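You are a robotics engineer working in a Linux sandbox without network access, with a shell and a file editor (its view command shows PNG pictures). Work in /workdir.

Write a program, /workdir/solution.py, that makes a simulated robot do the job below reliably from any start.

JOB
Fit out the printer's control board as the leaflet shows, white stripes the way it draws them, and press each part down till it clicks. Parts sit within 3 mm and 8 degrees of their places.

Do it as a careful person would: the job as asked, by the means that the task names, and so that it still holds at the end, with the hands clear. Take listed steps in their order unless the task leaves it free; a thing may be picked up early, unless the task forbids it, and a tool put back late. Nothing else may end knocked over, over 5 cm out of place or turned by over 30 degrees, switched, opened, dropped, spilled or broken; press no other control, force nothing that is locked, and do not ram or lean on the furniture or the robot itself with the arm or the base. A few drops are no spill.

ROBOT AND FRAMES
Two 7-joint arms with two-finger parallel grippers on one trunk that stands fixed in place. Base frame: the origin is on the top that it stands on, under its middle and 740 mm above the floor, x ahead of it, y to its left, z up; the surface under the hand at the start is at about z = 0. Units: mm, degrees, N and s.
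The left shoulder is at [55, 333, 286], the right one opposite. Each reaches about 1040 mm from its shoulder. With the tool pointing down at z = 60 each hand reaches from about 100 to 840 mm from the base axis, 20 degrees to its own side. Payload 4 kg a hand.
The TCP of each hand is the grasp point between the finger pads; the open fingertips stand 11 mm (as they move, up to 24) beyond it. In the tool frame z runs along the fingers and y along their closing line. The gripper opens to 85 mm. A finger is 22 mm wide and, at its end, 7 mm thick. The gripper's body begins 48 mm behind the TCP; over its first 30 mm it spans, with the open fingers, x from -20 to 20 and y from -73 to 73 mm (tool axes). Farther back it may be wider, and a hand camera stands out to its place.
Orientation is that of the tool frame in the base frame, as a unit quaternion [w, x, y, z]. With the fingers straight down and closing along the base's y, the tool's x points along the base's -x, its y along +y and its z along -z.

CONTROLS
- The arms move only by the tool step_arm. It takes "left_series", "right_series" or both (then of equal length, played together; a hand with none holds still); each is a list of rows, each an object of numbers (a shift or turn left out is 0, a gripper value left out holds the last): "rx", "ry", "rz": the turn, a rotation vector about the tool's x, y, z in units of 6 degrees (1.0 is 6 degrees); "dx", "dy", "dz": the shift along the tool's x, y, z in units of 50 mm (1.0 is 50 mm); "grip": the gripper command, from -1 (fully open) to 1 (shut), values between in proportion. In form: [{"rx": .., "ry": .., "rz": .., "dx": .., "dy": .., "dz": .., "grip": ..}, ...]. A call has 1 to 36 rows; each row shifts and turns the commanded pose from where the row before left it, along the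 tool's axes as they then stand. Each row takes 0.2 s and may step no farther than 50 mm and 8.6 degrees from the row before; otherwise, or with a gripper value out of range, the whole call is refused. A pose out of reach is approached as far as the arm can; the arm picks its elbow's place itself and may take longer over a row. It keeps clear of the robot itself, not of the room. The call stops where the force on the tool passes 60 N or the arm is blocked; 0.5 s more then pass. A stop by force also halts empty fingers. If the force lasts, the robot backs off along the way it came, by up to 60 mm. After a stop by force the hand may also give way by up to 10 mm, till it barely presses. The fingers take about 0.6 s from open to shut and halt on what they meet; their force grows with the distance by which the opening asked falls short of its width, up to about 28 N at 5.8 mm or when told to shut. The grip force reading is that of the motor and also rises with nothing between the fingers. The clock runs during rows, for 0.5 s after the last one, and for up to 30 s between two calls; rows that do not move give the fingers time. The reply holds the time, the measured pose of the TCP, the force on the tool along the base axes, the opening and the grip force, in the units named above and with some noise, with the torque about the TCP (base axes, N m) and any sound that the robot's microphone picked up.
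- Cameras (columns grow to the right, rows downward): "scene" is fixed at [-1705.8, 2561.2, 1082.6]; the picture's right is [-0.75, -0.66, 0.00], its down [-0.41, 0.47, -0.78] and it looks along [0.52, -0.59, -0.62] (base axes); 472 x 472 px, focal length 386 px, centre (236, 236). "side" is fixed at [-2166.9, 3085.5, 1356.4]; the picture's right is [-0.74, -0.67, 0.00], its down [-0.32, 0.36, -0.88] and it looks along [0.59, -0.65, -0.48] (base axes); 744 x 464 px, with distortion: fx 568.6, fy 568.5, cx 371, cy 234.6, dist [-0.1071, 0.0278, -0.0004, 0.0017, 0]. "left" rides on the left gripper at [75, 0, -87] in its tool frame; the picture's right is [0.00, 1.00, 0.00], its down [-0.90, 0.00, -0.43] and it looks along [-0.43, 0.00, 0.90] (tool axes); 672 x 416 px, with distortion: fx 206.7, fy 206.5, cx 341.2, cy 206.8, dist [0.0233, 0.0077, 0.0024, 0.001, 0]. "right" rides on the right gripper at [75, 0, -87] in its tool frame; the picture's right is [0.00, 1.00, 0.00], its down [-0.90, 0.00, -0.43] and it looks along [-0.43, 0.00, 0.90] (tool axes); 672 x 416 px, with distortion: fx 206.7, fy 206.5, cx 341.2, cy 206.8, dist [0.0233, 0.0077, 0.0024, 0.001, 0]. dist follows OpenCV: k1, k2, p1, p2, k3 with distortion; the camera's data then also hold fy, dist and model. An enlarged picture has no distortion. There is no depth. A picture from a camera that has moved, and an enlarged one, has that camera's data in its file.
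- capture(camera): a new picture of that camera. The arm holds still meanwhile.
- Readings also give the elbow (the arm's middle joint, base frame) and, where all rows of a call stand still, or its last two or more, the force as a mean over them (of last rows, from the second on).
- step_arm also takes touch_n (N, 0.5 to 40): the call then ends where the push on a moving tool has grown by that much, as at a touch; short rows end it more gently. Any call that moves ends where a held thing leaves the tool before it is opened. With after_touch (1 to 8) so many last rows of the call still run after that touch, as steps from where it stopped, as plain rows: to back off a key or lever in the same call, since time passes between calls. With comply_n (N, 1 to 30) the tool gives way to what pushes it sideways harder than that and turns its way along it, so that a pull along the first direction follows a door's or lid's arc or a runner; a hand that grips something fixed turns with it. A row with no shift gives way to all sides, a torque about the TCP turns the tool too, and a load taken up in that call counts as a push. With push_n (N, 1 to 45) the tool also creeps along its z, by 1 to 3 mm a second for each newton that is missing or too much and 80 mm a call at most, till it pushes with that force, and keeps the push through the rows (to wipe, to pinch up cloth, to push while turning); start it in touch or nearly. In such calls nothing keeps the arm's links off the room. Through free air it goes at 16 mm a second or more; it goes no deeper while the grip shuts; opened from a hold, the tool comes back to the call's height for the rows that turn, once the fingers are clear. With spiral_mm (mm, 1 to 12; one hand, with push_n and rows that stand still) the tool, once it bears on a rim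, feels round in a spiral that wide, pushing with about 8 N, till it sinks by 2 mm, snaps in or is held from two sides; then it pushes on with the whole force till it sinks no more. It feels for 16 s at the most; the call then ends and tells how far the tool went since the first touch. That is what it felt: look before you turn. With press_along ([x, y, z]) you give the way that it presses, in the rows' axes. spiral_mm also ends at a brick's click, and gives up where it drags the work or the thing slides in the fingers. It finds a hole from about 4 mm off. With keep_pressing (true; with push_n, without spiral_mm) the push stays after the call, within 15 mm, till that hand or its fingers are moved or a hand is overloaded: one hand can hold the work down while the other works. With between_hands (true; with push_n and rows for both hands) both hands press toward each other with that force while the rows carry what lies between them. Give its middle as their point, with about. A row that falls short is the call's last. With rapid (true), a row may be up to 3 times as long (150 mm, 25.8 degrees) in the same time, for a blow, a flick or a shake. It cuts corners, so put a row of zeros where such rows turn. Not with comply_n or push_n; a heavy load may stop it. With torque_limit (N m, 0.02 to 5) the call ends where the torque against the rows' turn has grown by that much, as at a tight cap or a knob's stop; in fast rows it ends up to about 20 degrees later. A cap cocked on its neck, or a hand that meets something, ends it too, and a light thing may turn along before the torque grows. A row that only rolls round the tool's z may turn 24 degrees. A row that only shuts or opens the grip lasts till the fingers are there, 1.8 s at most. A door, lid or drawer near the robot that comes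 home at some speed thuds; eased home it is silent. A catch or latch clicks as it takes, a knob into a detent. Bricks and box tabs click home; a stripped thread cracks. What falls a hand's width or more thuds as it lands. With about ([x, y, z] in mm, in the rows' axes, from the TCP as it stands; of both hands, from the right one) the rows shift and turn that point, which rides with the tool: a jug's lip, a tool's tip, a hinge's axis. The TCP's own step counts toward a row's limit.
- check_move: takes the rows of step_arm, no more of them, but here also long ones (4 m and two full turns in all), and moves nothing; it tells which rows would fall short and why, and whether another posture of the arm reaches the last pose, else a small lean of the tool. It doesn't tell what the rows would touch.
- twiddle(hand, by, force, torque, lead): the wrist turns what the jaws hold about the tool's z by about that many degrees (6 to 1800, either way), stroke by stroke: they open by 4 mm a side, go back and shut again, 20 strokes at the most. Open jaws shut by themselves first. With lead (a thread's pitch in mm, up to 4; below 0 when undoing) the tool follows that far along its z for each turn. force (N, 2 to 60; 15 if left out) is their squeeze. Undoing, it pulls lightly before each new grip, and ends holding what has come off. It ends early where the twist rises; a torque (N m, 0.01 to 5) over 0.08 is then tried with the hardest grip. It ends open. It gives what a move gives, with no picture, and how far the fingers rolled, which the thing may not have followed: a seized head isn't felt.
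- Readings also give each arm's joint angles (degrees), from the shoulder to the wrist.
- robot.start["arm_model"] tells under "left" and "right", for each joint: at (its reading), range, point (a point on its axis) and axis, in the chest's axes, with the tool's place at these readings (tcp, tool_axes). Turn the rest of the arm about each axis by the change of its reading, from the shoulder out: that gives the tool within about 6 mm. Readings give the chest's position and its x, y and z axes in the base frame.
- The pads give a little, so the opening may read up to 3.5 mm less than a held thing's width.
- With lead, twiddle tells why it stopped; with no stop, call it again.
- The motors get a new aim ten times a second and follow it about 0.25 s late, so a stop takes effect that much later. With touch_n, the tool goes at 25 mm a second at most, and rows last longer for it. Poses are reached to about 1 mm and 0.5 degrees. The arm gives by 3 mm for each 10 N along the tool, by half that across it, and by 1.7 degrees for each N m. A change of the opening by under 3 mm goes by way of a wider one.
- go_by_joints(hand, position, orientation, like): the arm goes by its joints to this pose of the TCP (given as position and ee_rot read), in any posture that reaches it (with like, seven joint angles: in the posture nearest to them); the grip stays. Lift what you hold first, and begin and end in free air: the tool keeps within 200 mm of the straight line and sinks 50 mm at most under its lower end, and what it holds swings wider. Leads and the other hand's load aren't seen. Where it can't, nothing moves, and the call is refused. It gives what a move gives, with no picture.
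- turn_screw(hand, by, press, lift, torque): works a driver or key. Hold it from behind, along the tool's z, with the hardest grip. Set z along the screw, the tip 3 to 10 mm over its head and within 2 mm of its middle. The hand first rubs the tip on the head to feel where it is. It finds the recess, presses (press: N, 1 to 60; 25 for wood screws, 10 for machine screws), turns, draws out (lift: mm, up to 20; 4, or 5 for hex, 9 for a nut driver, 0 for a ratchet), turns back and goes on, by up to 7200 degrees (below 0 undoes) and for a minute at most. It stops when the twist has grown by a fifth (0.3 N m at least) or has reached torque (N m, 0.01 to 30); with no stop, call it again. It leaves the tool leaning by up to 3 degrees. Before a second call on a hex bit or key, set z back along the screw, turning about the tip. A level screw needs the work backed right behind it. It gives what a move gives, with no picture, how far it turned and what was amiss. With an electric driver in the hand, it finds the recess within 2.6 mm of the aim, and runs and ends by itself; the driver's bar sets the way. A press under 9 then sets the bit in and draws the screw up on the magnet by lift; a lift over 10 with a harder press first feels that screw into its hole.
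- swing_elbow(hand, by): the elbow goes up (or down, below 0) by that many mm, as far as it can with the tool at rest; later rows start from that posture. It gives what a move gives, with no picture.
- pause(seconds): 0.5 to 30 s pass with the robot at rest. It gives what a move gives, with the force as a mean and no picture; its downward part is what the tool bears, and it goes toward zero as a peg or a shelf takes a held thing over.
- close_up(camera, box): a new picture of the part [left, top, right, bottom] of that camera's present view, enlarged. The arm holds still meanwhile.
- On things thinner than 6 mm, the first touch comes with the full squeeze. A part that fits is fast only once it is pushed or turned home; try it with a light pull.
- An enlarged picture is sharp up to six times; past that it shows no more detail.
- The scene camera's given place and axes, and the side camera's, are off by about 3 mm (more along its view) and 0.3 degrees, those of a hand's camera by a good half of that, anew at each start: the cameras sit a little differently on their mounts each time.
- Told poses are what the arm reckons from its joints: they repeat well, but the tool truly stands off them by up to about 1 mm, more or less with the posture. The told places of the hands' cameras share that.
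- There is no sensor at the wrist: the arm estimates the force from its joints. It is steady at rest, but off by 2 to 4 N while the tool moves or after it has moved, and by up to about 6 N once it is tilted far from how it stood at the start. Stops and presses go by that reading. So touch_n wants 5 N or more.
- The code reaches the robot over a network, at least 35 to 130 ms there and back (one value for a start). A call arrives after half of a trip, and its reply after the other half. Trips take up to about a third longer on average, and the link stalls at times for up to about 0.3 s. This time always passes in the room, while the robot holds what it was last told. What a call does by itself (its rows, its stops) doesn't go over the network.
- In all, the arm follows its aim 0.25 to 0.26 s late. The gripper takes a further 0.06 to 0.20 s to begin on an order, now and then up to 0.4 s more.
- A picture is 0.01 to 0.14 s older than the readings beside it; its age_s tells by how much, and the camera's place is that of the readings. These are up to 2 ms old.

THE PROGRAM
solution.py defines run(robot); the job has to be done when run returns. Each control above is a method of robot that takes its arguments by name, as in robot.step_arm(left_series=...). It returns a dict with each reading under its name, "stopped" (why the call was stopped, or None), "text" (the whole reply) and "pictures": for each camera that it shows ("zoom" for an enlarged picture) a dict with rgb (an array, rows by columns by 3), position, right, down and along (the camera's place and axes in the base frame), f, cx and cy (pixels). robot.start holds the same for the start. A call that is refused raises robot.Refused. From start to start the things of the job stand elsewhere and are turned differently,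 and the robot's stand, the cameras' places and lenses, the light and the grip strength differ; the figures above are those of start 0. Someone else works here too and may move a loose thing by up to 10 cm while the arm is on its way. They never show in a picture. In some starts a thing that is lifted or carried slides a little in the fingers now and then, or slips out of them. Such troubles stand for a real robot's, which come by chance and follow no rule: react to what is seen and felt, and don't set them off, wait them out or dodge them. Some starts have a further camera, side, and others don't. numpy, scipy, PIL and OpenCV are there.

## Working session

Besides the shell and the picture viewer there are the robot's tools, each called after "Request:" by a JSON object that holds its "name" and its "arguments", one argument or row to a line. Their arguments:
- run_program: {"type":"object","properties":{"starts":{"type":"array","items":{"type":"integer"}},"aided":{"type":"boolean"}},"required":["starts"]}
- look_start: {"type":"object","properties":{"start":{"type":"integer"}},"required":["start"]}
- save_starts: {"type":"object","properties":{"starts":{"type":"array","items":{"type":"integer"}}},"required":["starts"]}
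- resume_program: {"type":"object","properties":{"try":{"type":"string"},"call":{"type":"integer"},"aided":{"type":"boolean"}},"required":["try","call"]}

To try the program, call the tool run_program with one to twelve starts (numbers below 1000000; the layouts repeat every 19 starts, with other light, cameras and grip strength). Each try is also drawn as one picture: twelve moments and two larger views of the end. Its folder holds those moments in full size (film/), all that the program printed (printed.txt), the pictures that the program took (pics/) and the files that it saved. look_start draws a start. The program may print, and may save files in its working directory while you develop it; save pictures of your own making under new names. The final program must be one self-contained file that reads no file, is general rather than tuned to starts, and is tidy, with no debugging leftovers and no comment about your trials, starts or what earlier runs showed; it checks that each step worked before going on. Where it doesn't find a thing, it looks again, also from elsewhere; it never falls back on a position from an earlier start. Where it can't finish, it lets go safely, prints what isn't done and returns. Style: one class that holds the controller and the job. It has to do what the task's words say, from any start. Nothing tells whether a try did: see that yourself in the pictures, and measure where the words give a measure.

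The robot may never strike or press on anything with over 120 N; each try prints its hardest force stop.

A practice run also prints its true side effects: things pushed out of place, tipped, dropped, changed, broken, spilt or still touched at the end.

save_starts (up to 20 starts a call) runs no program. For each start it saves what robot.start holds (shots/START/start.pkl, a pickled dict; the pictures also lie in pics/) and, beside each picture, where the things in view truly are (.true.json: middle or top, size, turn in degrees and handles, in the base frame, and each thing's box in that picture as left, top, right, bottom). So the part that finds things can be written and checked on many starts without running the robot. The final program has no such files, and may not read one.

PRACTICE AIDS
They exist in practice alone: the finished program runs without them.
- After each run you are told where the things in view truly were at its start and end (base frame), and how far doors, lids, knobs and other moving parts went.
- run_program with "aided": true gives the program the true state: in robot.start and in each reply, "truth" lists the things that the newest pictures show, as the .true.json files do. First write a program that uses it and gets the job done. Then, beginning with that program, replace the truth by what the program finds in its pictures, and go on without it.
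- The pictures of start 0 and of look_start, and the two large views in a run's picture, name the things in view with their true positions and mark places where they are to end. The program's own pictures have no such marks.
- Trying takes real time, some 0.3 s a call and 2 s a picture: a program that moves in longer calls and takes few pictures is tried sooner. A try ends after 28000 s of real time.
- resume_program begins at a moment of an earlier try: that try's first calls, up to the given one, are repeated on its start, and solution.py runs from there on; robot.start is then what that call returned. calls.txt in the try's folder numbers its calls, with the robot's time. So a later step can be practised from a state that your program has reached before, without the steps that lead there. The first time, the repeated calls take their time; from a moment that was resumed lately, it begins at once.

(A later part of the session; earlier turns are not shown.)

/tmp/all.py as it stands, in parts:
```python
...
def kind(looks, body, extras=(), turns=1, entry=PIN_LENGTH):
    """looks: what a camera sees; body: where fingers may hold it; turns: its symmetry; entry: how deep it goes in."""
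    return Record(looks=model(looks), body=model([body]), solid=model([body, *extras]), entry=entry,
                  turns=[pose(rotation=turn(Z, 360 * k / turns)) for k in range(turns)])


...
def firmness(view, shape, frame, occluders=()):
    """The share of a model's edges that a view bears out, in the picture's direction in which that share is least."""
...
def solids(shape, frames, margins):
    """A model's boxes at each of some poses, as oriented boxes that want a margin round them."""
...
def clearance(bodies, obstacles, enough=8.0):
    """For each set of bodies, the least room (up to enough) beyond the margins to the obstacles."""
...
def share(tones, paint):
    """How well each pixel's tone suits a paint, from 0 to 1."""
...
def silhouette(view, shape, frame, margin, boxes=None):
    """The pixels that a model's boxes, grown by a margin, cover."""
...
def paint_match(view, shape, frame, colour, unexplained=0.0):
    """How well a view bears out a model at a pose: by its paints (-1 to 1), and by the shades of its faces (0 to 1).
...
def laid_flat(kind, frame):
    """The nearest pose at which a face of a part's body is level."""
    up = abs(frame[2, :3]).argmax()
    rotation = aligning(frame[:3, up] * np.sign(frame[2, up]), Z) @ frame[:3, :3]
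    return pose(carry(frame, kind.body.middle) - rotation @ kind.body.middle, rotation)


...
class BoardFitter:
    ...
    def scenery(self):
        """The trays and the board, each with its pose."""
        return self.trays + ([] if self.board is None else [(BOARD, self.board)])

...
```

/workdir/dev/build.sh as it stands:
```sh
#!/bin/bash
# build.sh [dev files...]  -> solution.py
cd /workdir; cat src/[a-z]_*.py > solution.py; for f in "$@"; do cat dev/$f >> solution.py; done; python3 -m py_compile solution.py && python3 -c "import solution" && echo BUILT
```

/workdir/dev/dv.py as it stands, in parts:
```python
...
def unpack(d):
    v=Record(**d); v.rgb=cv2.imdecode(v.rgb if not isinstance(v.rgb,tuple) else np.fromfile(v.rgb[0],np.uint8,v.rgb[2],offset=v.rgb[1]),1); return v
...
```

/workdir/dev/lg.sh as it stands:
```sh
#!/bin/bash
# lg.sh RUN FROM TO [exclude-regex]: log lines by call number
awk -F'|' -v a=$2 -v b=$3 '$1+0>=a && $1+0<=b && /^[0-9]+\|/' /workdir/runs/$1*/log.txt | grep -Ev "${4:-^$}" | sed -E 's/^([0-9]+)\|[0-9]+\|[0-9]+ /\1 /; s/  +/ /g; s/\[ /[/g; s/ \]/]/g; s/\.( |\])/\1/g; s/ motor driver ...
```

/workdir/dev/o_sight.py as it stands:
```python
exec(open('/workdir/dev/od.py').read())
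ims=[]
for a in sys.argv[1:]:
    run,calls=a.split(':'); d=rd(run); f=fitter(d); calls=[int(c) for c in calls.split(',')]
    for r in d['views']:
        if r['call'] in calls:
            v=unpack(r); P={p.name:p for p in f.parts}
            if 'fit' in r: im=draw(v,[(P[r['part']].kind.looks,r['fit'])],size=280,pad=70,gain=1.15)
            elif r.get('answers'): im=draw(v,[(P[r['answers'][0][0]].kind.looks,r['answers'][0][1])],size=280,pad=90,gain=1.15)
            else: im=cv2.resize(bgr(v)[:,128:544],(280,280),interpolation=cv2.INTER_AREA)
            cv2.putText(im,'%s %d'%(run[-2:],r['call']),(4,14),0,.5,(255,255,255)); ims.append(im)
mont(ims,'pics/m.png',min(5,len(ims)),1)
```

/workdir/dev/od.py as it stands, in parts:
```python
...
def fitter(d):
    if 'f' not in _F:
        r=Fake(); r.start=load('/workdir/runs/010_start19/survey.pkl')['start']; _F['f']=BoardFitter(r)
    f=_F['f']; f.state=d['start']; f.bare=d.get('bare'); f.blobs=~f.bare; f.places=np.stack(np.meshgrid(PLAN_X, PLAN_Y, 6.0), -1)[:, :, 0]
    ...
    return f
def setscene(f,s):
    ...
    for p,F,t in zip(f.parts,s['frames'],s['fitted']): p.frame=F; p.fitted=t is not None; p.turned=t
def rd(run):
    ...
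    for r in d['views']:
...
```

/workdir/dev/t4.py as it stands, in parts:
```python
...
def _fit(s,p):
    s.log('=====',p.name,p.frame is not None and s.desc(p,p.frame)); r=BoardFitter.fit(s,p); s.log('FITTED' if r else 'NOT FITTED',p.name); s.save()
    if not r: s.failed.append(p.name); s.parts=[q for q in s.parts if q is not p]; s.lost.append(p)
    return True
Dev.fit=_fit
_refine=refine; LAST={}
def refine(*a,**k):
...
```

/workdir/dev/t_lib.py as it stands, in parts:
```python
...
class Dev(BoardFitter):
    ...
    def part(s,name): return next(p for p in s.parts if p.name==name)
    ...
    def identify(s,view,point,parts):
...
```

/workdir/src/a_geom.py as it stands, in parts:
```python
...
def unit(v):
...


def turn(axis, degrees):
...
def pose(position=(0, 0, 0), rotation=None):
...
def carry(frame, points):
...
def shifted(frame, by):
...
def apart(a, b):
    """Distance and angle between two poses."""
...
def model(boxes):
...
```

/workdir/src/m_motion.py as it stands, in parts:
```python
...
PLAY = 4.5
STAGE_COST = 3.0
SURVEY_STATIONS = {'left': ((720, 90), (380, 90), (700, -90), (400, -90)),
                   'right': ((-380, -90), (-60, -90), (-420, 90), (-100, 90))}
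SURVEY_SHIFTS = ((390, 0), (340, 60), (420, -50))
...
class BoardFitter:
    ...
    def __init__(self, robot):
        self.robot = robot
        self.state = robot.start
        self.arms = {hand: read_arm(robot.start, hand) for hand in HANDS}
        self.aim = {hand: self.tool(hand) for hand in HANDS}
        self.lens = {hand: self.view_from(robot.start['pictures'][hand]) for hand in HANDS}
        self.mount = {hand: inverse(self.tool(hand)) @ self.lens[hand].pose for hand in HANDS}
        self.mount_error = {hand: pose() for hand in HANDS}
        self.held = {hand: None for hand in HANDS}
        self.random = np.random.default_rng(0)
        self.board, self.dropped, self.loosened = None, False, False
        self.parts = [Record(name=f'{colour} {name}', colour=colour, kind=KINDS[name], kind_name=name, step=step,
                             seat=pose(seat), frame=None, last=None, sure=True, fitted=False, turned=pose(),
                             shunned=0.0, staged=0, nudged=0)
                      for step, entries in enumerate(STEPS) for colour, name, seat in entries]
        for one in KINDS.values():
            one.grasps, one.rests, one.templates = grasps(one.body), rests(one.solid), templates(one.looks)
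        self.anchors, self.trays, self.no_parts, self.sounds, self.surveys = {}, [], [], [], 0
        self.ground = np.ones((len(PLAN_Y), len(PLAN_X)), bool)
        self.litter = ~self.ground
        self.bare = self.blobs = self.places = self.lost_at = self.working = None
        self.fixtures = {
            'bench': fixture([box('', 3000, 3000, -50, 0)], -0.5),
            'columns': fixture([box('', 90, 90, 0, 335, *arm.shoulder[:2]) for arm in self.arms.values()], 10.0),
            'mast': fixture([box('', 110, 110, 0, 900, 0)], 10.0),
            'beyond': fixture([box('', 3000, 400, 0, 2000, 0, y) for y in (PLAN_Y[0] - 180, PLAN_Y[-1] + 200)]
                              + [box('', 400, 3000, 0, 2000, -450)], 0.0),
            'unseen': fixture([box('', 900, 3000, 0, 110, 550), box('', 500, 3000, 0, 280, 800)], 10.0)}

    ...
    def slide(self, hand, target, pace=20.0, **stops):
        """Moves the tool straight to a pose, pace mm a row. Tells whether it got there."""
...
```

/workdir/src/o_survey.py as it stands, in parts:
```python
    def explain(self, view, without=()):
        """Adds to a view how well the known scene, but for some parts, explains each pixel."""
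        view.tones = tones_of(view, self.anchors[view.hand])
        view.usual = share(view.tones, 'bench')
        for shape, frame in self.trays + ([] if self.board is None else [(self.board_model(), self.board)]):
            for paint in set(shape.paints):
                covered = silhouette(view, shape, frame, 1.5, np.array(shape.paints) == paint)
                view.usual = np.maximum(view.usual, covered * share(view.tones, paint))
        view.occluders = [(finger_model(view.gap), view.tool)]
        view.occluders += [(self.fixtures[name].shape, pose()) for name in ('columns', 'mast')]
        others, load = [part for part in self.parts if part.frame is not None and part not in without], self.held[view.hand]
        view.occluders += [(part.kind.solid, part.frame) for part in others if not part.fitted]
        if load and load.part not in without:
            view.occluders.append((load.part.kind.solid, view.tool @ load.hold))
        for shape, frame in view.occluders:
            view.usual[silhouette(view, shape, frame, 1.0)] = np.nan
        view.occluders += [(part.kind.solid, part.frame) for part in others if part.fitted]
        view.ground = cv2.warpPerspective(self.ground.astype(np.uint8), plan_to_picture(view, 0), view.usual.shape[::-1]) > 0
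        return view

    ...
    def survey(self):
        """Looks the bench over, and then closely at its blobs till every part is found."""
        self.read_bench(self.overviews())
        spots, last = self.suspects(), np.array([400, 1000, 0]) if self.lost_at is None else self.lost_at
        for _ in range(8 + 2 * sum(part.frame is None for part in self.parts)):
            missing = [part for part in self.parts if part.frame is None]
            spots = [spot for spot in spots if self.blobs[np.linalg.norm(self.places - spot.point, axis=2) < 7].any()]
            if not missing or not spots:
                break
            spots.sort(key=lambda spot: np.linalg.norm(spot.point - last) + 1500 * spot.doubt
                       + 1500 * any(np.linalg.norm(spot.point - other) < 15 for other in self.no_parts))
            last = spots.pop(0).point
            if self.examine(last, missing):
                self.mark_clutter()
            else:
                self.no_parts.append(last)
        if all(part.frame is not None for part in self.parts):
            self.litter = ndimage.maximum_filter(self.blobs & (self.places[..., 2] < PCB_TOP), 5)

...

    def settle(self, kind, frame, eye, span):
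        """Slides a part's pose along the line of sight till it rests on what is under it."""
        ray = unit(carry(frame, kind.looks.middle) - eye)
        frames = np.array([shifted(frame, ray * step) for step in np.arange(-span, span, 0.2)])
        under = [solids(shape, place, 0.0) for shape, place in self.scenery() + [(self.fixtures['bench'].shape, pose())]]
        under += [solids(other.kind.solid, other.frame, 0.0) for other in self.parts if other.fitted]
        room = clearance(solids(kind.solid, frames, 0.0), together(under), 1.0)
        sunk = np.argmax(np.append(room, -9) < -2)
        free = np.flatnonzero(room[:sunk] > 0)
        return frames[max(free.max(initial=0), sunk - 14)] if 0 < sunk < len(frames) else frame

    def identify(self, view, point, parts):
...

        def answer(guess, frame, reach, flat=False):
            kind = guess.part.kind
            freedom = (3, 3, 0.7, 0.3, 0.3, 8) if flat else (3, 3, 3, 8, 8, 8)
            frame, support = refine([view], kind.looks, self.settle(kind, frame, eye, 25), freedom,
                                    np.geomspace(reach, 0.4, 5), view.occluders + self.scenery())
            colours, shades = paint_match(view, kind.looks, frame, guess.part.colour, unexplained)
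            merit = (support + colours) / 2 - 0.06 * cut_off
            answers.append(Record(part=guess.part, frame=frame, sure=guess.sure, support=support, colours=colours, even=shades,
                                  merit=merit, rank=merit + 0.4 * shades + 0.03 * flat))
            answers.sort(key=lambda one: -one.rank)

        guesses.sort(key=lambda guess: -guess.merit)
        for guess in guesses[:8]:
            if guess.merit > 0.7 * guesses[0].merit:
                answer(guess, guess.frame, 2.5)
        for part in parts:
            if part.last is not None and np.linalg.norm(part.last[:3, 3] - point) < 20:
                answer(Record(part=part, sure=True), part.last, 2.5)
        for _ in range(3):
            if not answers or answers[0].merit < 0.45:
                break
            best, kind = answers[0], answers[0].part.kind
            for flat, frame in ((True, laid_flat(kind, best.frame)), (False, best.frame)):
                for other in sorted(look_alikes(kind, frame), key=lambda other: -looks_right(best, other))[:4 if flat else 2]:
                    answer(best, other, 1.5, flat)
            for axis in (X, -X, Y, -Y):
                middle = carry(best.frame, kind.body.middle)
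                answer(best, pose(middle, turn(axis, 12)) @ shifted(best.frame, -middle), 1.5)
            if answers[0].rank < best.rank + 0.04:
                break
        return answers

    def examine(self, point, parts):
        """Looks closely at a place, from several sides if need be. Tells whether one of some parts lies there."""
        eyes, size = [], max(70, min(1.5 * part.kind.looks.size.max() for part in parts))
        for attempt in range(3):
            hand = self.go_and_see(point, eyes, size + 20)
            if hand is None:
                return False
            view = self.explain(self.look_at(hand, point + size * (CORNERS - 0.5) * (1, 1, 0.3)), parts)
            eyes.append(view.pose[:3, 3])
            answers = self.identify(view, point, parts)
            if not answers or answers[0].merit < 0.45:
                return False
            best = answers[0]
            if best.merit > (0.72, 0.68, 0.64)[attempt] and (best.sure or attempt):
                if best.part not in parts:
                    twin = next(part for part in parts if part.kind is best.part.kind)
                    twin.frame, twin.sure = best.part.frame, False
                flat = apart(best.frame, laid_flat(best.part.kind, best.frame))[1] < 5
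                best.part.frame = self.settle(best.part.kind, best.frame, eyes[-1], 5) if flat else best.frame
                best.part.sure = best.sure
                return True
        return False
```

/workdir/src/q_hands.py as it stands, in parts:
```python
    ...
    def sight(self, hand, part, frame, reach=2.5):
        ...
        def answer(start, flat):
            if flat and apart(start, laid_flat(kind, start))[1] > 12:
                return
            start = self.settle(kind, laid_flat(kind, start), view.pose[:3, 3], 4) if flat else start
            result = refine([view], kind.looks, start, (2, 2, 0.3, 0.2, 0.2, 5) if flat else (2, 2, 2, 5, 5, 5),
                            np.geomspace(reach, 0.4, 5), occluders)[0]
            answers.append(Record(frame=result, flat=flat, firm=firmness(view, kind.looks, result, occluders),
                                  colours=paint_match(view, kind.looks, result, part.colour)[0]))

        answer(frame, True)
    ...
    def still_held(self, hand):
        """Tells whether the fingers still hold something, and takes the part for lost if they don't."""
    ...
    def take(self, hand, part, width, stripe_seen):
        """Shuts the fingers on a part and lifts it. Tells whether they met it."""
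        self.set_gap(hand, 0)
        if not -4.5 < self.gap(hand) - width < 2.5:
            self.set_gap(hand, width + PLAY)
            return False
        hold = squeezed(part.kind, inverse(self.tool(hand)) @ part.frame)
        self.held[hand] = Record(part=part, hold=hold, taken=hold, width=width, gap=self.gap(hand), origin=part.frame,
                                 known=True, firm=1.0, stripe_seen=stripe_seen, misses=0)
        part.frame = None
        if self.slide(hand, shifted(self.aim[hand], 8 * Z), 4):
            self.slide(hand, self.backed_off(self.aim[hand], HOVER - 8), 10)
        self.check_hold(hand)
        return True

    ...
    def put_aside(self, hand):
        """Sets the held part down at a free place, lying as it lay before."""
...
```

View /workdir/pics/m.png

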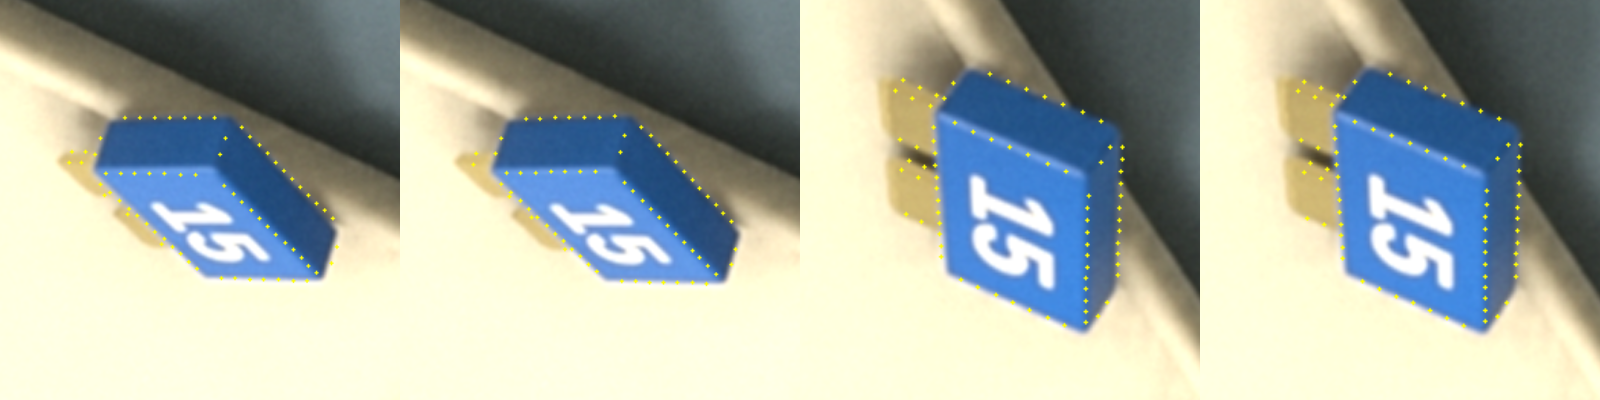

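```bash
cd /workdir && python3 - <<'E'
p='src/n_sight.py'; s=open(p).read()
p2='src/o_survey.py'; t=open(p2).read()
old='''                view.usual = np.maximum(view.usual, covered * share(view.tones, paint))
'''
new=old+'''            rims = silhouette(view, shape, frame, 1.5, (shape.high - shape.low)[:, :2].min(1) < 5)
            shaded = rims | silhouette(view, shape, frame, 7) & ~silhouette(view, shape, frame, 0)
            view.usual = np.maximum(view.usual, shaded * share(view.tones, 'black'))
'''
if old in s: s=s.replace(old,new)
else: assert old in t; t=t.replace(old,new)
old=t[t.index("    def settle"):t.index("        room = clearance(solids(kind.solid, frames, 0.0)")]
new='''    def settle(self, kind, frame, eye, span, leaning=False):
        """Slides a part's pose along the line of sight till it rests on what is under it; if leaning, on a floor."""
        ray = unit(carry(frame, kind.looks.middle) - eye)
        frames = np.array([shifted(frame, ray * step) for step in np.arange(-span, span, 0.2)])
        things = self.scenery() + [(self.fixtures['bench'].shape, pose())]
        things += [(other.kind.solid, other.frame) for other in self.parts if other.fitted and not leaning]
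        under = [solids(model([one for one in shape.boxes if not leaning or min(np.subtract(one[2], one[1])[:2]) > 50]), place, 0.0)
                 for shape, place in things]
'''
t=t.replace(old,new)
t=t.replace('''        def answer(guess, frame, reach, flat=False):''','''        def answer(guess, frame, reach, flat=False, leaning=False):''')
t=t.replace("self.settle(kind, frame, eye, 25), freedom,","self.settle(kind, frame, eye, 25, leaning), freedom,")
old='''        for _ in range(3):
            if not answers or answers[0].merit < 0.45:
                break
'''
new='''        for _ in range(3):
            for one in answers[:3]:
                if one.merit > 0.3 and apart(one.frame, laid_flat(one.part.kind, one.frame))[1] > 5:
                    answer(one, one.frame, 1.5, leaning=True)
            if not answers or answers[0].merit < 0.45:
                break
'''
assert old in t; t=t.replace(old,new)
old='''                answer(best, pose(middle, turn(axis, 12)) @ shifted(best.frame, -middle), 1.5)
'''
new='''                answer(best, pose(middle, turn(axis, 12)) @ shifted(best.frame, -middle), 1.5, leaning=best.leaning)
'''
assert old in t; t=t.replace(old,new)
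t=t.replace("support=support, colours=colours, even=shades,\n                                  merit=merit, rank","leaning=leaning, support=support,\n                                  merit=merit, rank")
open(p,'w').write(s); open(p2,'w').write(t)
E
sed -n 55,75p src/a_geom.py; grep -n "\.even\|\.colours\|\.support" src/*.py dev/t_lib.py dev/t4.py | cut -c1-150
cat > dev/o_ident.py <<'E'
exec(open('/workdir/dev/od.py').read())
import time
for a in sys.argv[1:]:
    run,calls=a.split(':'); d=rd(run); f=fitter(d); P={p.name:p for p in f.parts}
    for r in d['views']:
        if 'answers' in r and (calls=='all' or str(r['call']) in calls.split(',')):
            setscene(f,r['scene']); parts=[P[n] for n in r['parts']]
            for p in f.parts: p.last=None
            v=f.explain(unpack(r),parts); t0=time.time(); A=f.identify(v,r['point'],parts); o=r['answers'][0] if r['answers'] else None
            a=A[0] if A else None
            ds=lambda n,F,m:'%s %s up%s m%.2f'%(n,carry(F,P[n].kind.looks.middle).round(1),F[2,:3].round(2),m)
            same=(a is None or a.merit<.45) and (o is None or o[2]<.45) or (a and o and a.part.name==o[0] and apart(a.frame,o[1])[0]<1 and min(apart(a.frame@t,o[1])[1] for t in a.part.kind.turns)<4 and abs(a.merit-o[2])<.05)
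            if calls!='all' or not same: print(run[-2:],r['call'],'WAS',o and ds(*o),'NOW',a and ds(a.part.name,a.frame,a.merit),'%.1fs'%(time.time()-t0),flush=True)
E
python3 dev/o_ident.py 020_start80:77,690,756,826,829
```

```text
def apart(a, b):
    """Distance and angle between two poses."""
    return np.linalg.norm(b[:3, 3] - a[:3, 3]), np.linalg.norm(turn_between(a, b))


def angle(a, b):
    return math.degrees(math.acos(np.clip(unit(a) @ unit(b), -1, 1)))


def aligning(a, b):
    """The shortest rotation that takes direction a to direction b."""
    axis = np.cross(a, b)
    if np.linalg.norm(axis) < 1e-9:
        axis = np.cross(a, (0.6, 0.0, 0.8))
    return turn(axis, angle(a, b))


def box(paint, width, depth, bottom, top, x=0.0, y=0.0, radius=0.0):
    """A box of a model; a radius below 0 marks one whose edges are not to be measured."""
src/q_hands.py:111:            gone = seen.firm < 0.4 or seen.firm + seen.colours < 0.75
dev/t_lib.py:36:        s.log('identify',view.hand,point.round(),s.desc(a.part,a.frame),'m %.2f s %.2f'%(a.merit,a.support),'| other',o and '%s %.2f'%
dev/t4.py:16:    s.out[-1]['fit']=r.frame; return 'd%s f%.2f c%.2f%s'%(dd(frame,r.frame),r.firm,r.colours,'' if r.stripe_seen else ' nostripe')
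80 77 WAS blue fuse [ 404.  -200.8   15.7] up[ 0.78 -0.36  0.51] m0.42 NOW blue fuse [ 400.3 -203.     9.1] up[ 0.81 -0.33  0.48] m0.92 0.7s
80 690 WAS blue fuse [ 408.7 -196.4   22.5] up[0.32 0.63 0.71] m0.37 NOW blue fuse [ 401.1 -204.2    9.3] up[-0.83  0.32  0.46] m0.87 1.3s
80 756 WAS blue fuse [ 404.5 -200.6   16.2] up[ 0.79 -0.36  0.5 ] m0.41 NOW blue fuse [ 400.4 -202.9    8.7] up[ 0.82 -0.33  0.46] m0.91 0.9s
80 826 WAS blue fuse [ 402.1 -200.1   15.3] up[-0.82  0.38  0.42] m0.50 NOW blue fuse [ 400.4 -203.2    9.5] up[-0.83  0.32  0.45] m0.90 0.9s
80 829 WAS blue fuse [ 410.4 -208.    22.5] up[-0.2   0.08  0.98] m0.39 NOW blue fuse [ 400.4 -201.5    9. ] up[ 0.82 -0.31  0.47] m0.87 0.9s
```

```bash
cd /workdir && python3 - <<'E'
p2='src/o_survey.py'; t=open(p2).read()
old='''                best.part.frame = self.settle(best.part.kind, best.frame, eyes[-1], 5) if flat else best.frame
'''
new='''                best.part.frame = self.settle(best.part.kind, best.frame, eyes[-1], 5, not flat)
'''
assert old in t; t=t.replace(old,new); open(p2,'w').write(t)
p='src/q_hands.py'; s=open(p).read()
old='''            answers.append(Record(frame=result, flat=flat, firm=firmness(view, kind.looks, result, occluders),
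                                  colours=paint_match(view, kind.looks, result, part.colour)[0]))
'''
new='''            answers.append(Record(frame=result if flat else self.settle(kind, result, view.pose[:3, 3], 5, True), flat=flat,
                                  firm=firmness(view, kind.looks, result, occluders),
                                  colours=paint_match(view, kind.looks, result, part.colour)[0]))
'''
assert old in s; s=s.replace(old,new); open(p,'w').write(s)
E
(for r in 020_start60 020_start64 020_start68 020_start75; do python3 dev/o_ident.py $r:all > /tmp/id_$r.txt 2>&1 & done; wait); cat /tmp/id_020*.txt | cut -c1-190; nproc
```

```text
60 71 WAS orange motor driver [429.5 -51.4   6.9] up[-0.  0.  1.] m0.91 NOW red motor driver [429.5 -51.4   6.9] up[-0.  0.  1.] m0.62 3.0s
60 94 WAS grey terminal plug [ 468.3 -460.1    8. ] up[0. 1. 0.] m0.50 NOW grey terminal plug [ 467.2 -458.9    9.4] up[-0.96 -0.01  0.29] m0.57 2.6s
60 96 WAS grey terminal plug [ 468.4 -459.2    8.1] up[-1. -0.  0.] m0.51 NOW grey terminal plug [ 472.6 -458.    10.9] up[-0.78 -0.15  0.61] m0.56 2.0s
60 99 WAS grey terminal plug [ 474.1 -457.1   11.8] up[0.63 0.29 0.72] m0.54 NOW grey terminal plug [ 473.1 -458.    12. ] up[0.72 0.32 0.61] m0.52 2.1s
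60 101 WAS grey terminal plug [ 468.2 -458.4   10.1] up[-0.97 -0.22  0.08] m0.57 NOW grey terminal plug [ 468.7 -458.3    9.1] up[-0.98 -0.11  0.14] m0.59 2.1s
60 112 WAS grey terminal plug [ 209.2 -289.8   13.8] up[-0.97  0.24  0.04] m0.69 NOW grey terminal plug [ 209.2 -289.    13.7] up[-0.96  0.25  0.16] m0.73 1.2s
60 119 WAS red fuse [ 212.6 -179.9   12.9] up[-0.91  0.07 -0.41] m0.75 NOW red fuse [ 211.  -180.7    9.6] up[-0.96  0.05 -0.26] m0.80 0.7s
64 89 WAS green motor driver [ 435.3 -479.8    7.1] up[ 0.  0. -1.] m0.47 NOW green motor driver [ 430.  -480.3   16. ] up[ 0.66  0.04 -0.75] m0.61 2.9s
75 79 WAS orange motor driver [ 432.1 -279.4   10.6] up[ 0.55 -0.12 -0.82] m0.48 NOW orange motor driver [ 433.5 -278.9    7.8] up[-0.2   0.1  -0.97] m0.52 3.1s
2
```

```bash
cd /workdir && grep -E "=====|NOT FIT" runs/020_start60/log.txt | sed -E 's/^([0-9]+)\|([0-9]+)\|[0-9]+ /\1 t\2 /' | cut -c1-60 | paste - - 
```

```text
119 t269 ===== purple motor driver purple motor driver c[327	166 t347 ===== green motor driver green motor driver c[389. 
212 t421 ===== red motor driver red motor driver c[253.2 301	326 t660 ===== orange motor driver orange motor driver c[429
352 t704 ===== purple heat sink purple heat sink c[330.9 360	375 t745 ===== green heat sink green heat sink c[418.7  66.8
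400 t784 ===== red heat sink red heat sink c[399.4 297.3  10	478 t930 ===== orange heat sink orange heat sink c[267.7 429
502 t967 ===== blue processor module blue processor module c	526 t1006 ===== yellow relay yellow relay c[ 307.1 -371.5   
550 t1053 ===== red fuse red fuse c[ 212.6 -179.9   12.9] up	617 t1190 ===== blue fuse blue fuse c[ 160.1 -199.6    2.7] 
672 t1307 ===== grey terminal plug grey terminal plug c[ 209	738 t1442 ===== green terminal plug green terminal plug c[ 3
962 t1783 NOT FITTED green terminal plug	962 t1783 ===== pale fan bridge pale fan bridge c[314.4 116.
```

```bash
cd /workdir && python3 dev/o_sight.py 020_start60:94,96,99,101,112,119 020_start64:89,91 020_start75:79; W=170 dev/lg.sh 020_start60 212 326 'slide True|hold True|board True|set_gap|press_in True|seat True True|nothing|snap' | head -40; echo;  W=170 dev/lg.sh 020_start60 400 478 'slide True|hold True|board True|set_gap|press_in True|seat True True|nothing|snap' | head -30
```

```text
212 FITTED greenD
212 ===== redD redD c[253.2 301.6 10.4] up[0 0 -1] yaw37
212 plan redD right w19 lean-120 c4.4 cost 23.5 STAGE redD c[384 372 12.5] up[0 1 0] yaw180
221 sight d[-0.4 0.3 0] [-0.1 0 -0.1] f0.67 c0.89
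223 sight d[-0.2 0.2 -0.7] [0.6 0.2 -0.1] f0.68 c0.88
228 plan redD right w19 lean-120 c4.4 cost 21.2 STAGE redD c[384 372 12.5] up[0 1 0] yaw180
234 hold False [-0.3 -0.1 -2.7] [0.2 27.8 -0.2] f0.79 nostripe redD
234 plan redD None
239 ! step_arm stopped in row 5 (right hand): the force on the tool changed by as much as was asked; the commanded pose now lies on the row's line, as far along as the to
239 slide False z25.0 err[0.3 -0.2 5.1] F[-3 -1 2] stopped in row 5 (right hand): the force on the tool changed by as much as was asked; the commanded pose now lies on th
244 sight d[-0.6 -0.6 0.1] [0 0 2.8] f0.35 c0.80
246 identify right [303 51 7] redD c[305.3 49.2 6.7] up[0 0 -1] yaw-140 m 0.89 s 0.97 | other None | alt 0.86
246 look_again redD True (11s)
246 plan redD left w19 lean150 c3.9 cost 23.2 STAGE redD c[368 4 12.5] up[0 -1 0] yaw-30
252 sight d[-0.1 0.3 -0.4] [-0.1 0 0.1] f0.96 c0.93
254 sight d[-0.2 0.1 -0.2] [0 0 0] f0.95 c0.91
259 plan redD left w19 lean150 c3.9 cost 23.5 STAGE redD c[304 -76 12.5] up[0 -1 0] yaw150
269 sight d[-0.4 0.3 0.1] [0 0 0] f0.96 c0.90
269 plan redD left w19 lean-60 c7.6 cost 9.6 SEAT
274 sight d[0.2 -0.3 0] [0 0 0] f0.95 c0.92
276 sight d[0.1 0 0] [0 0 -0.1] f0.92 c0.93
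281 plan redD left w19 lean-60 c7.6 cost 9.2 SEAT
287 plan redD left w19 lean-60 c7.6 cost 9.2 SEAT
292 plan redD left w19 lean-60 c5.8 cost 24.9 STAGE redD c[368 4 12.5] up[0 -1 0] yaw150
302 sight d[0.4 -0.1 0.2] [-0.1 0 0] f0.88 c0.90
302 plan redD left w19 lean-45 c7.3 cost 9.3 SEAT
305 sight d[0 0 -0.3] [0.1 0 -0.2] f0.95 c0.87
307 sight d[0.2 -0.4 0.1] [0 0 0.2] f0.96 c0.88
312 plan redD left w19 lean-45 c7.3 cost 8.5 SEAT
326 FITTED redD
326 ===== orangeD orangeD c[429.5 -51.4 7] up[0 0 1] yaw-150
326 plan orangeD right w25 lean0 c2.1 cost 3.4 SEAT

400 FITTED greenS
400 ===== redS redS c[399.4 297.3 10.2] up[0 0 1] yaw-84
400 plan redS right w13 lean-15 c1.5 cost 1.8 SEAT
403 sight d[0 0.3 -0.1] [0 0 -0.1] f0.14 c-1.00
406 identify right [399 297 10] redS c[399.1 297.6 10.4] up[-0.09 0.03 1] yaw-84 m -0.40 s 0.14 | other None | alt None
406 look_again redS False
431 travel FAILED left [340 855 430] z[0 0 -1] x[0 -1 0] from [-76 -3 13 105 1 78 -30]
454 identify left [370 302 12] redS c[369.4 301.7 10] up[0 0 1] yaw-155 m 0.82 s 0.77 | other None | alt 0.77
454 survey missing [] (158s)
454 plan redS left w13 lean-15 c1.6 cost 2.2 SEAT
457 sight d[0.1 0.9 0] [0 0 0.1] f0.96 c0.93
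459 sight d[0 -0.1 -0.1] [0 0 0] f0.93 c0.86
464 plan redS left w13 lean-15 c1.6 cost 1.7 SEAT
478 FITTED redS
478 ===== orangeS orangeS c[267.7 429.9 6.6] up[0 0 1] yaw-60
478 plan orangeS left w13 lean-15 c1.5 cost 1.8 SEAT
```

View /workdir/pics/m.png

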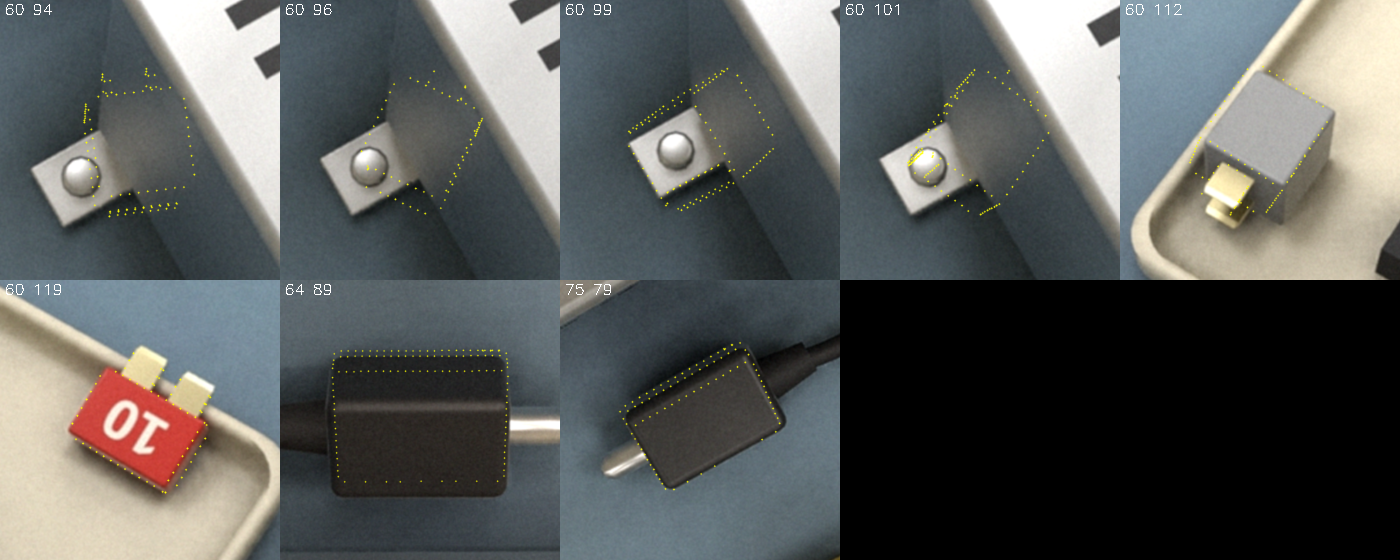

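```bash
cd /workdir && W=150 dev/lg.sh 020_start60 550 738 'slide True|hold True|board True|set_gap|press_in True|seat True True|nothing|snap' | head -60; grep -h "identify" runs/02*/log.txt runs/019*/log.txt | grep -o " m [0-9.]* " | awk '{printf "%.2f\n", int($2*20)/20}' | sort | uniq -c | paste -s
```

```text
550 FITTED yellow relay
550 ===== red fuse red fuse c[212.6 -179.9 12.9] up[-0.91 0.07 -0.41] yaw165
550 plan red fuse left w19 lean-105 c4.1 cost 17.4 STAGE red fuse c[368 -76 2.7] up[-1 0 0] yaw90
553 sight d[0.2 -1.4 -2.5] [-2.4 6.5 3] f0.66 c0.87
555 sight d[0 0.1 -0.9] [-0.8 0.2 -0.2] f0.68 c0.86
560 hold False [0 0 0] [0 0 0] f0.34 nostripe red fuse
563 ! step_arm stopped in row 20 (left hand): the force on the tool changed by as much as was asked; the commanded pose now lies on the row's line, as
563 slide False z13.5 err[-0.6 -0.6 16.1] F[-4 0 0] stopped in row 20 (left hand): the force on the tool changed by as much as was asked; the commande
568 sight d[-1.7 1.9 0.1] [0 0 -1.7] f0.93 c0.94
570 identify left [306 -106 3] red fuse c[305.9 -106.3 2.7] up[-1 0 0] yaw-60 m 0.93 s 0.99 | other None | alt 0.62
570 look_again red fuse True
570 plan red fuse left w19 lean90 c3.1 cost 17.1 STAGE red fuse c[368 -76 2.7] up[-1 0 0] yaw90
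573 sight d[-0.3 0 -0.1] [0 0 -0.4] f0.65 c0.83
575 sight d[-0.1 0 0.1] [0 0 0.5] f0.72 c0.81
580 plan red fuse left w19 lean90 c2.8 cost 17.1 STAGE red fuse c[368 -108 2.7] up[-1 0 0] yaw90
589 sight d[-0.2 0.2 0.5] [3.2 0.1 0] f0.88 c0.84
589 plan red fuse right w19 lean-30 c4.9 cost 7.5 SEAT
596 sight d[-0.5 -0.5 -0.4] [-3.2 -0.1 -0.1] f0.94 c0.97
598 sight d[0.1 0 0] [0 0 0] f0.81 c0.89
603 plan red fuse right w19 lean-30 c5.1 cost 5.4 SEAT
617 FITTED red fuse
617 ===== blue fuse blue fuse c[160.1 -199.6 2.7] up[1 0 0] yaw70
617 plan blue fuse left w19 lean90 c3.7 cost 19.0 STAGE blue fuse c[368 4 2.7] up[1 0 0] yaw90
624 sight d[-0.4 -0.7 -0.1] [0 0 1.1] f0.81 c0.95
626 sight d[0.7 0 -0.1] [0 0 -0.5] f0.87 c0.94
631 plan blue fuse left w19 lean90 c3.7 cost 18.3 STAGE blue fuse c[368 4 2.7] up[1 0 0] yaw90
640 sight d[-0.2 -0.1 0.1] [0 0 0.2] f0.97 c0.96
640 plan blue fuse right w19 lean-30 c6.1 cost 9.6 SEAT
648 sight d[-0.1 -0.1 0] [0 0 -0.3] f0.99 c0.96
650 sight d[-0.2 0.1 0] [0 0 0.2] f0.85 c0.93
655 plan blue fuse right w19 lean-30 c4.4 cost 6.1 SEAT
672 FITTED blue fuse
672 ===== greyP greyP c[209.2 -289.8 13.8] up[-0.97 0.24 0.04] yaw170
672 plan greyP left w16 lean-90 c2.6 cost 11.6 STAGE greyP c[367.9 -12.1 8] up[-1 0 0] yaw-120
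679 sight d[0.9 -0.4 -0.1] [-1.2 -2.3 1.7] f0.46 c0.85
681 sight d[-0.4 1.1 -2.1] [-1.5 -1.1 -4.2] f0.47 c0.84
688 identify left [218 -288 12] greyP c[225.7 -279.5 11.6] up[0 -1 0] yaw-1 m 0.80 s 0.88 | other None | alt 0.81
688 plan greyP right w16 lean45 c3.4 cost 12.1 STAGE greyP c[368 -92 11.6] up[0 0 1] yaw180
695 sight d[-0.1 0 0] [-0.1 0 0.7] f0.93 c0.49
697 sight d[0.1 -0.2 -0.1] [0 0 0] f0.79 c0.40
702 plan greyP right w16 lean45 c3.2 cost 10.5 STAGE greyP c[368 -92 11.6] up[0 0 1] yaw180
713 sight d[0 0.1 0.1] [0 0 0.3] f0.85 c0.90
713 plan greyP right w16 lean0 c0.7 cost 1.0 SEAT
717 sight d[0.2 0.8 0] [0 0 -0.2] f0.74 c0.92
719 sight d[0 -0.1 -0.6] [1.4 -0.3 -0.1] f0.86 c0.80
724 plan greyP right w16 lean0 c0.7 cost 1.0 SEAT
738 FITTED greyP
738 ===== greenP greenP c[393.1 -304.5 15.8] up[0 0 1] yaw-41
738 plan greenP right w16 lean0 c1.2 cost 1.8 SEAT
      1 0.05	      5 0.10	      5 0.15	      6 0.20	      5 0.25	      2 0.30	      6 0.35	      6 0.40	     11 0.45	     11 0.50	      7 0.55	      4 0.60	      5 0.65	     25 0.70	     28 0.75	     52 0.80	    133 0.85	    113 0.90	      5 0.95
```

```bash
cd /workdir && python3 - <<'E'
p2='src/o_survey.py'; t=open(p2).read()
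old="            merit = (support + colours) / 2 - 0.06 * cut_off\n"
new="            merit = (support + colours) / 2 - 0.06 * cut_off - 0.1 * (shown[guess.part.colour] < 4)\n"
assert old in t; t=t.replace(old,new)
old="            missing = [part for part in self.parts if part.frame is None]\n"
new="            missing = [part for part in self.parts if part.frame is None or part.merit < PLAIN]\n"
assert old in t; t=t.replace(old,new)
old='''            if best.merit > (0.72, 0.68, 0.64)[attempt] and (best.sure or attempt):
'''
new='''            rival = best.part.merit if best.part in parts and best.part.frame is not None else 0
            if best.merit > max(rival, PLAIN - 0.04 * attempt) and (best.sure or attempt):
'''
assert old in t; t=t.replace(old,new)
t=t.replace("                best.part.sure = best.sure\n","                best.part.sure, best.part.merit = best.sure, best.merit\n")
t=t.replace("twin.frame, twin.sure = best.part.frame, False","twin.frame, twin.sure, twin.merit = best.part.frame, False, best.part.merit")
open(p2,'w').write(t)
p='src/m_motion.py'; s=open(p).read()
s=s.replace("STAGE_COST = 3.0\n","STAGE_COST = 3.0\nPLAIN = 0.72\n").replace("frame=None, last=None, sure=True, fitted=False","frame=None, last=None, sure=True, merit=1.0, fitted=False")
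open(p,'w').write(s)
p='src/q_hands.py'; s=open(p).read()
old="        part.frame = None\n        if self.slide(hand, shifted(self.aim[hand], 8 * Z), 4):"
assert old in s; s=s.replace(old,"        part.frame, part.merit = None, 1.0\n        if self.slide(hand, shifted(self.aim[hand], 8 * Z), 4):")
open(p,'w').write(s)
p='dev/t4.py'; s=open(p).read()
s=s.replace("    if not r: s.failed.append(p.name);","    if not r:\n        for _ in range(5):\n            if s.still_held(s.working): s.put_aside(s.working)\n    if not r: s.failed.append(p.name);")
open(p,'w').write(s)
E
X='slide True|hold True|set_gap|press_in True|nothing|snap|identify|board True'
W=150 dev/lg.sh 020_start68 484 489 | head; echo; W=150 dev/lg.sh 020_start78 590 606 "$X" | head -12; echo; grep -h -A22 "===== pale fan" runs/020_start78/log.txt | tail -20 | sed -E 's/^([0-9]+)\|[0-9]+\|[0-9]+ /\1 /' | cut -c1-130; grep -h "press_home\|nudge\|spiral\|felt\|pop" runs/020*/log.txt | cut -c1-220 | head -20
```

```text
485 board True [0.1 -0.1 0] yaw 0.07 z0.4 s0.72
486 hold False [4.4 0.9 -4.2] [32.1 9.1 84.5] f0.57 greenP
486 plan greenP right w16 lean-30 c0.7 cost 7.4 STAGE greenP c[288 84 11.6] up[0 0 1] yaw-30
488 hold True [0.1 0.2 0.1] [0 0 0] f0.51 nostripe 

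590 plan greenP right w16 lean0 c1.1 cost 1.5 SEAT
595 plan greenP right w16 lean0 c1.0 cost 1.6 SEAT
598 hold False [0.7 0.1 1] [0.3 16.8 0.5] f0.70 nostripe greenP
598 plan greenP right w16 lean-15 c1.5 cost 2.2 SEAT
601 hold False [-2.4 0 0.4] [0 -20.4 -0.3] f0.88 nostripe greenP
601 plan greenP right w16 lean0 c1.1 cost 1.5 SEAT
604 hold False [3.9 -0.1 -2.9] [8.3 7.3 89.8] f0.52 greenP
604 plan greenP right w16 lean-15 c0.8 cost 10.3 STAGE greenP c[192 116 11.6] up[0 0 1] yaw150
606 hold False [-5.6 0.2 -4.5] [0 0.2 0.1] f0.37 nostripe greenP
606 plan greenP right w16 lean-15 c0.7 cost 10.1 STAGE greenP c[224 180 11.6] up[0 0 1] yaw150

642 plan pale fan bridge left w44 lean0 c2.0 cost 2.4 SEAT
648 sight d[ 0.8  1.8 -0.1] [0. 0. 0.] f0.98 c0.99
650 sight d[-0.1  0.3  0. ] [ 0.  0. -0.] f0.95 c0.99
651 slide True z53.7 err[-0.1 -0.2 -0.4] F[-1.  2.  1.] 
652 set_gap gap 43.9 force 29 F[-1.6  1.9 -0.8]
655 hold True [ 0.  -0.   0.1] [-0.  0.  0.] f0.89  
655 plan pale fan bridge left w44 lean0 c2.0 cost 2.0 SEAT
658 board True [ 0.6 -0.6  0.1] yaw 0.13 z0.4 s0.90
659 hold True [ 0.  -0.   0.1] [-0.  0.  0.] f0.72  
661 hold True [ 0.1 -0.   0.1] [-0.  0.  0.] f0.84  
662 board True [ 0.1  0.4 -0.2] yaw -0.11 z0.2 s0.93
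663 slide True z96.7 err[-0.6  0.3 -0.6] F[-1.  0. -2.] 
664 slide True z87.7 err[-0.4  0.2 -0.2] F[-1.  1. -1.] 
665    ! step_arm None ['heard: snap']
665 slide True z71.2 err[-0.2 -0.1  4.3] F[-3.  4.  8.] 
665 press_in True at [-0.2 -0.1  0.3] []
666 slide True z74.7 err[-0.2 -0.1  0.8] F[-1.  3.  1.] 
670 seat True True [-0.  -0.4 -0. ] [ 0.1 -0.1 -0.2] f0.99
670 FITTED pale fan bridge
672 END []
482|967|1493 nudge red fuse (30s)
492|993|1533 nudge red fuse (29s)
502|1020|1564 nudge red fuse (21s)
512|1048|1609 nudge red fuse (32s)
522|1072|1644 nudge red fuse (23s)
```

```bash
cd /workdir && f=$(grep -l "nudge red" runs/020*/log.txt); echo $f; r=$(echo $f | cut -d/ -f2); W=170 dev/lg.sh $r 470 560 'hold True|set_gap|press_in True|nothing|snap|board True|! step|sight' | head -50
```

```text
runs/020_start80/log.txt
470 slide True z57.8 err[0 0.1 0.8] F[1 0 3] 
474 seat True True [0.1 -0.4 0.8] [0 -1.2 0] f0.99
474 FITTED yellow relay
474 ===== red fuse red fuse c[351.5 -69.9 7.5] up[0.85 0.53 0.03] yaw94
474 plan red fuse None
477 tips_over right top [354.49 -69.81 10.76] shift [12 20.78 0] z[0 0 -1] (12s)
478 slide False z31.8 err[-0.1 0.5 4] F[0 2 2] stopped in row 5 (right hand): the force on the tool changed by as much as was asked; the commanded pose now lies on the ro
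479 slide True z35.8 err[0.3 0.2 -0.6] F[1 -1 -1] 
482 nudge red fuse (30s)
484 identify right [357 -59 8] red fuse c[351.9 -71.5 6.8] up[0.84 0.55 0.01] yaw92 m 0.88 s 0.90 | other None | alt 0.64
484 look_again red fuse True
484 plan red fuse None
487 tips_over right top [354.92 -71.37 9.95] shift [-20.78 12 0] z[-0.13 0.22 -0.97] (14s)
488 slide True z33.0 err[0.7 0.9 3.6] F[0 0 7] 
489 slide True z33.0 err[-0.1 0.5 -0.2] F[1 -1 -1] 
492 nudge red fuse (29s)
494 identify right [342 -65 7] red fuse c[349.8 -71.1 7.9] up[-0.82 -0.58 0.02] yaw-90 m 0.93 s 0.98 | other None | alt 0.64
494 look_again red fuse True
494 plan red fuse None
497 tips_over right top [352.8 -71.16 11.15] shift [-20.78 12 0] z[-0.13 0.22 -0.97] (9s)
498 slide True z34.2 err[0 1.1 2.3] F[1 -1 5] 
499 slide True z34.2 err[0.3 -0.3 0.2] F[2 -1 0] 
502 nudge red fuse (21s)
504 identify right [339 -65 8] red fuse c[348.6 -70.3 7.9] up[0.84 0.55 0.01] yaw91 m 0.93 s 1.00 | other None | alt 0.65
504 look_again red fuse True
504 plan red fuse None
507 tips_over right top [351.6 -70.31 11.1] shift [21 0 0] z[-0.22 0.13 -0.97] (14s)
508 slide True z34.2 err[0 0.7 2.8] F[0 0 7] 
509 slide True z34.2 err[-0.4 -0.1 0.5] F[1 -2 0] 
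512 nudge red fuse (32s)
514 identify right [359 -70 8] red fuse c[349.8 -69.3 2.7] up[-1 0 0] yaw-3 m 0.92 s 1.00 | other None | alt 0.62
514 look_again red fuse True
514 plan red fuse None
517 tips_over right top [352.79 -69.24 5.36] shift [12 20.78 0] z[-0.13 0.22 -0.97] (12s)
518 slide True z28.4 err[0.1 0.2 2.7] F[0 -1 5] 
519 slide True z28.4 err[0.1 -0.2 2.7] F[0 -2 4] 
522 nudge red fuse (23s)
524 identify right [356 -59 3] red fuse c[360.9 -48.7 2.7] up[-1 0 0] yaw24 m 0.91 s 0.97 | other None | alt 0.64
524 look_again red fuse True
524 plan red fuse right w19 lean90 c3.1 cost 16.0 STAGE red fuse c[192 100 2.7] up[-1 0 0] yaw-60
530 slide True z24.1 err[0 0.1 0.5] F[0 1 0] 
534 plan red fuse right w19 lean90 c2.8 cost 15.8 STAGE red fuse c[192 100 2.7] up[-1 0 0] yaw-60
538 slide True z23.1 err[0.4 0.3 1.9] F[1 -1 3] 
539 slide True z24.2 err[0.4 0.2 0.9] F[1 0 2] 
543 plan red fuse right w19 lean-30 c5.6 cost 9.0 SEAT
550 slide True z21.1 err[0.7 -0.4 0.7] F[4 -3 3] 
554 plan red fuse right w19 lean-30 c4.9 cost 6.1 SEAT
```

```bash
cd /workdir
dev/build.sh t_lib.py t4.py
```

```text
BUILT
```

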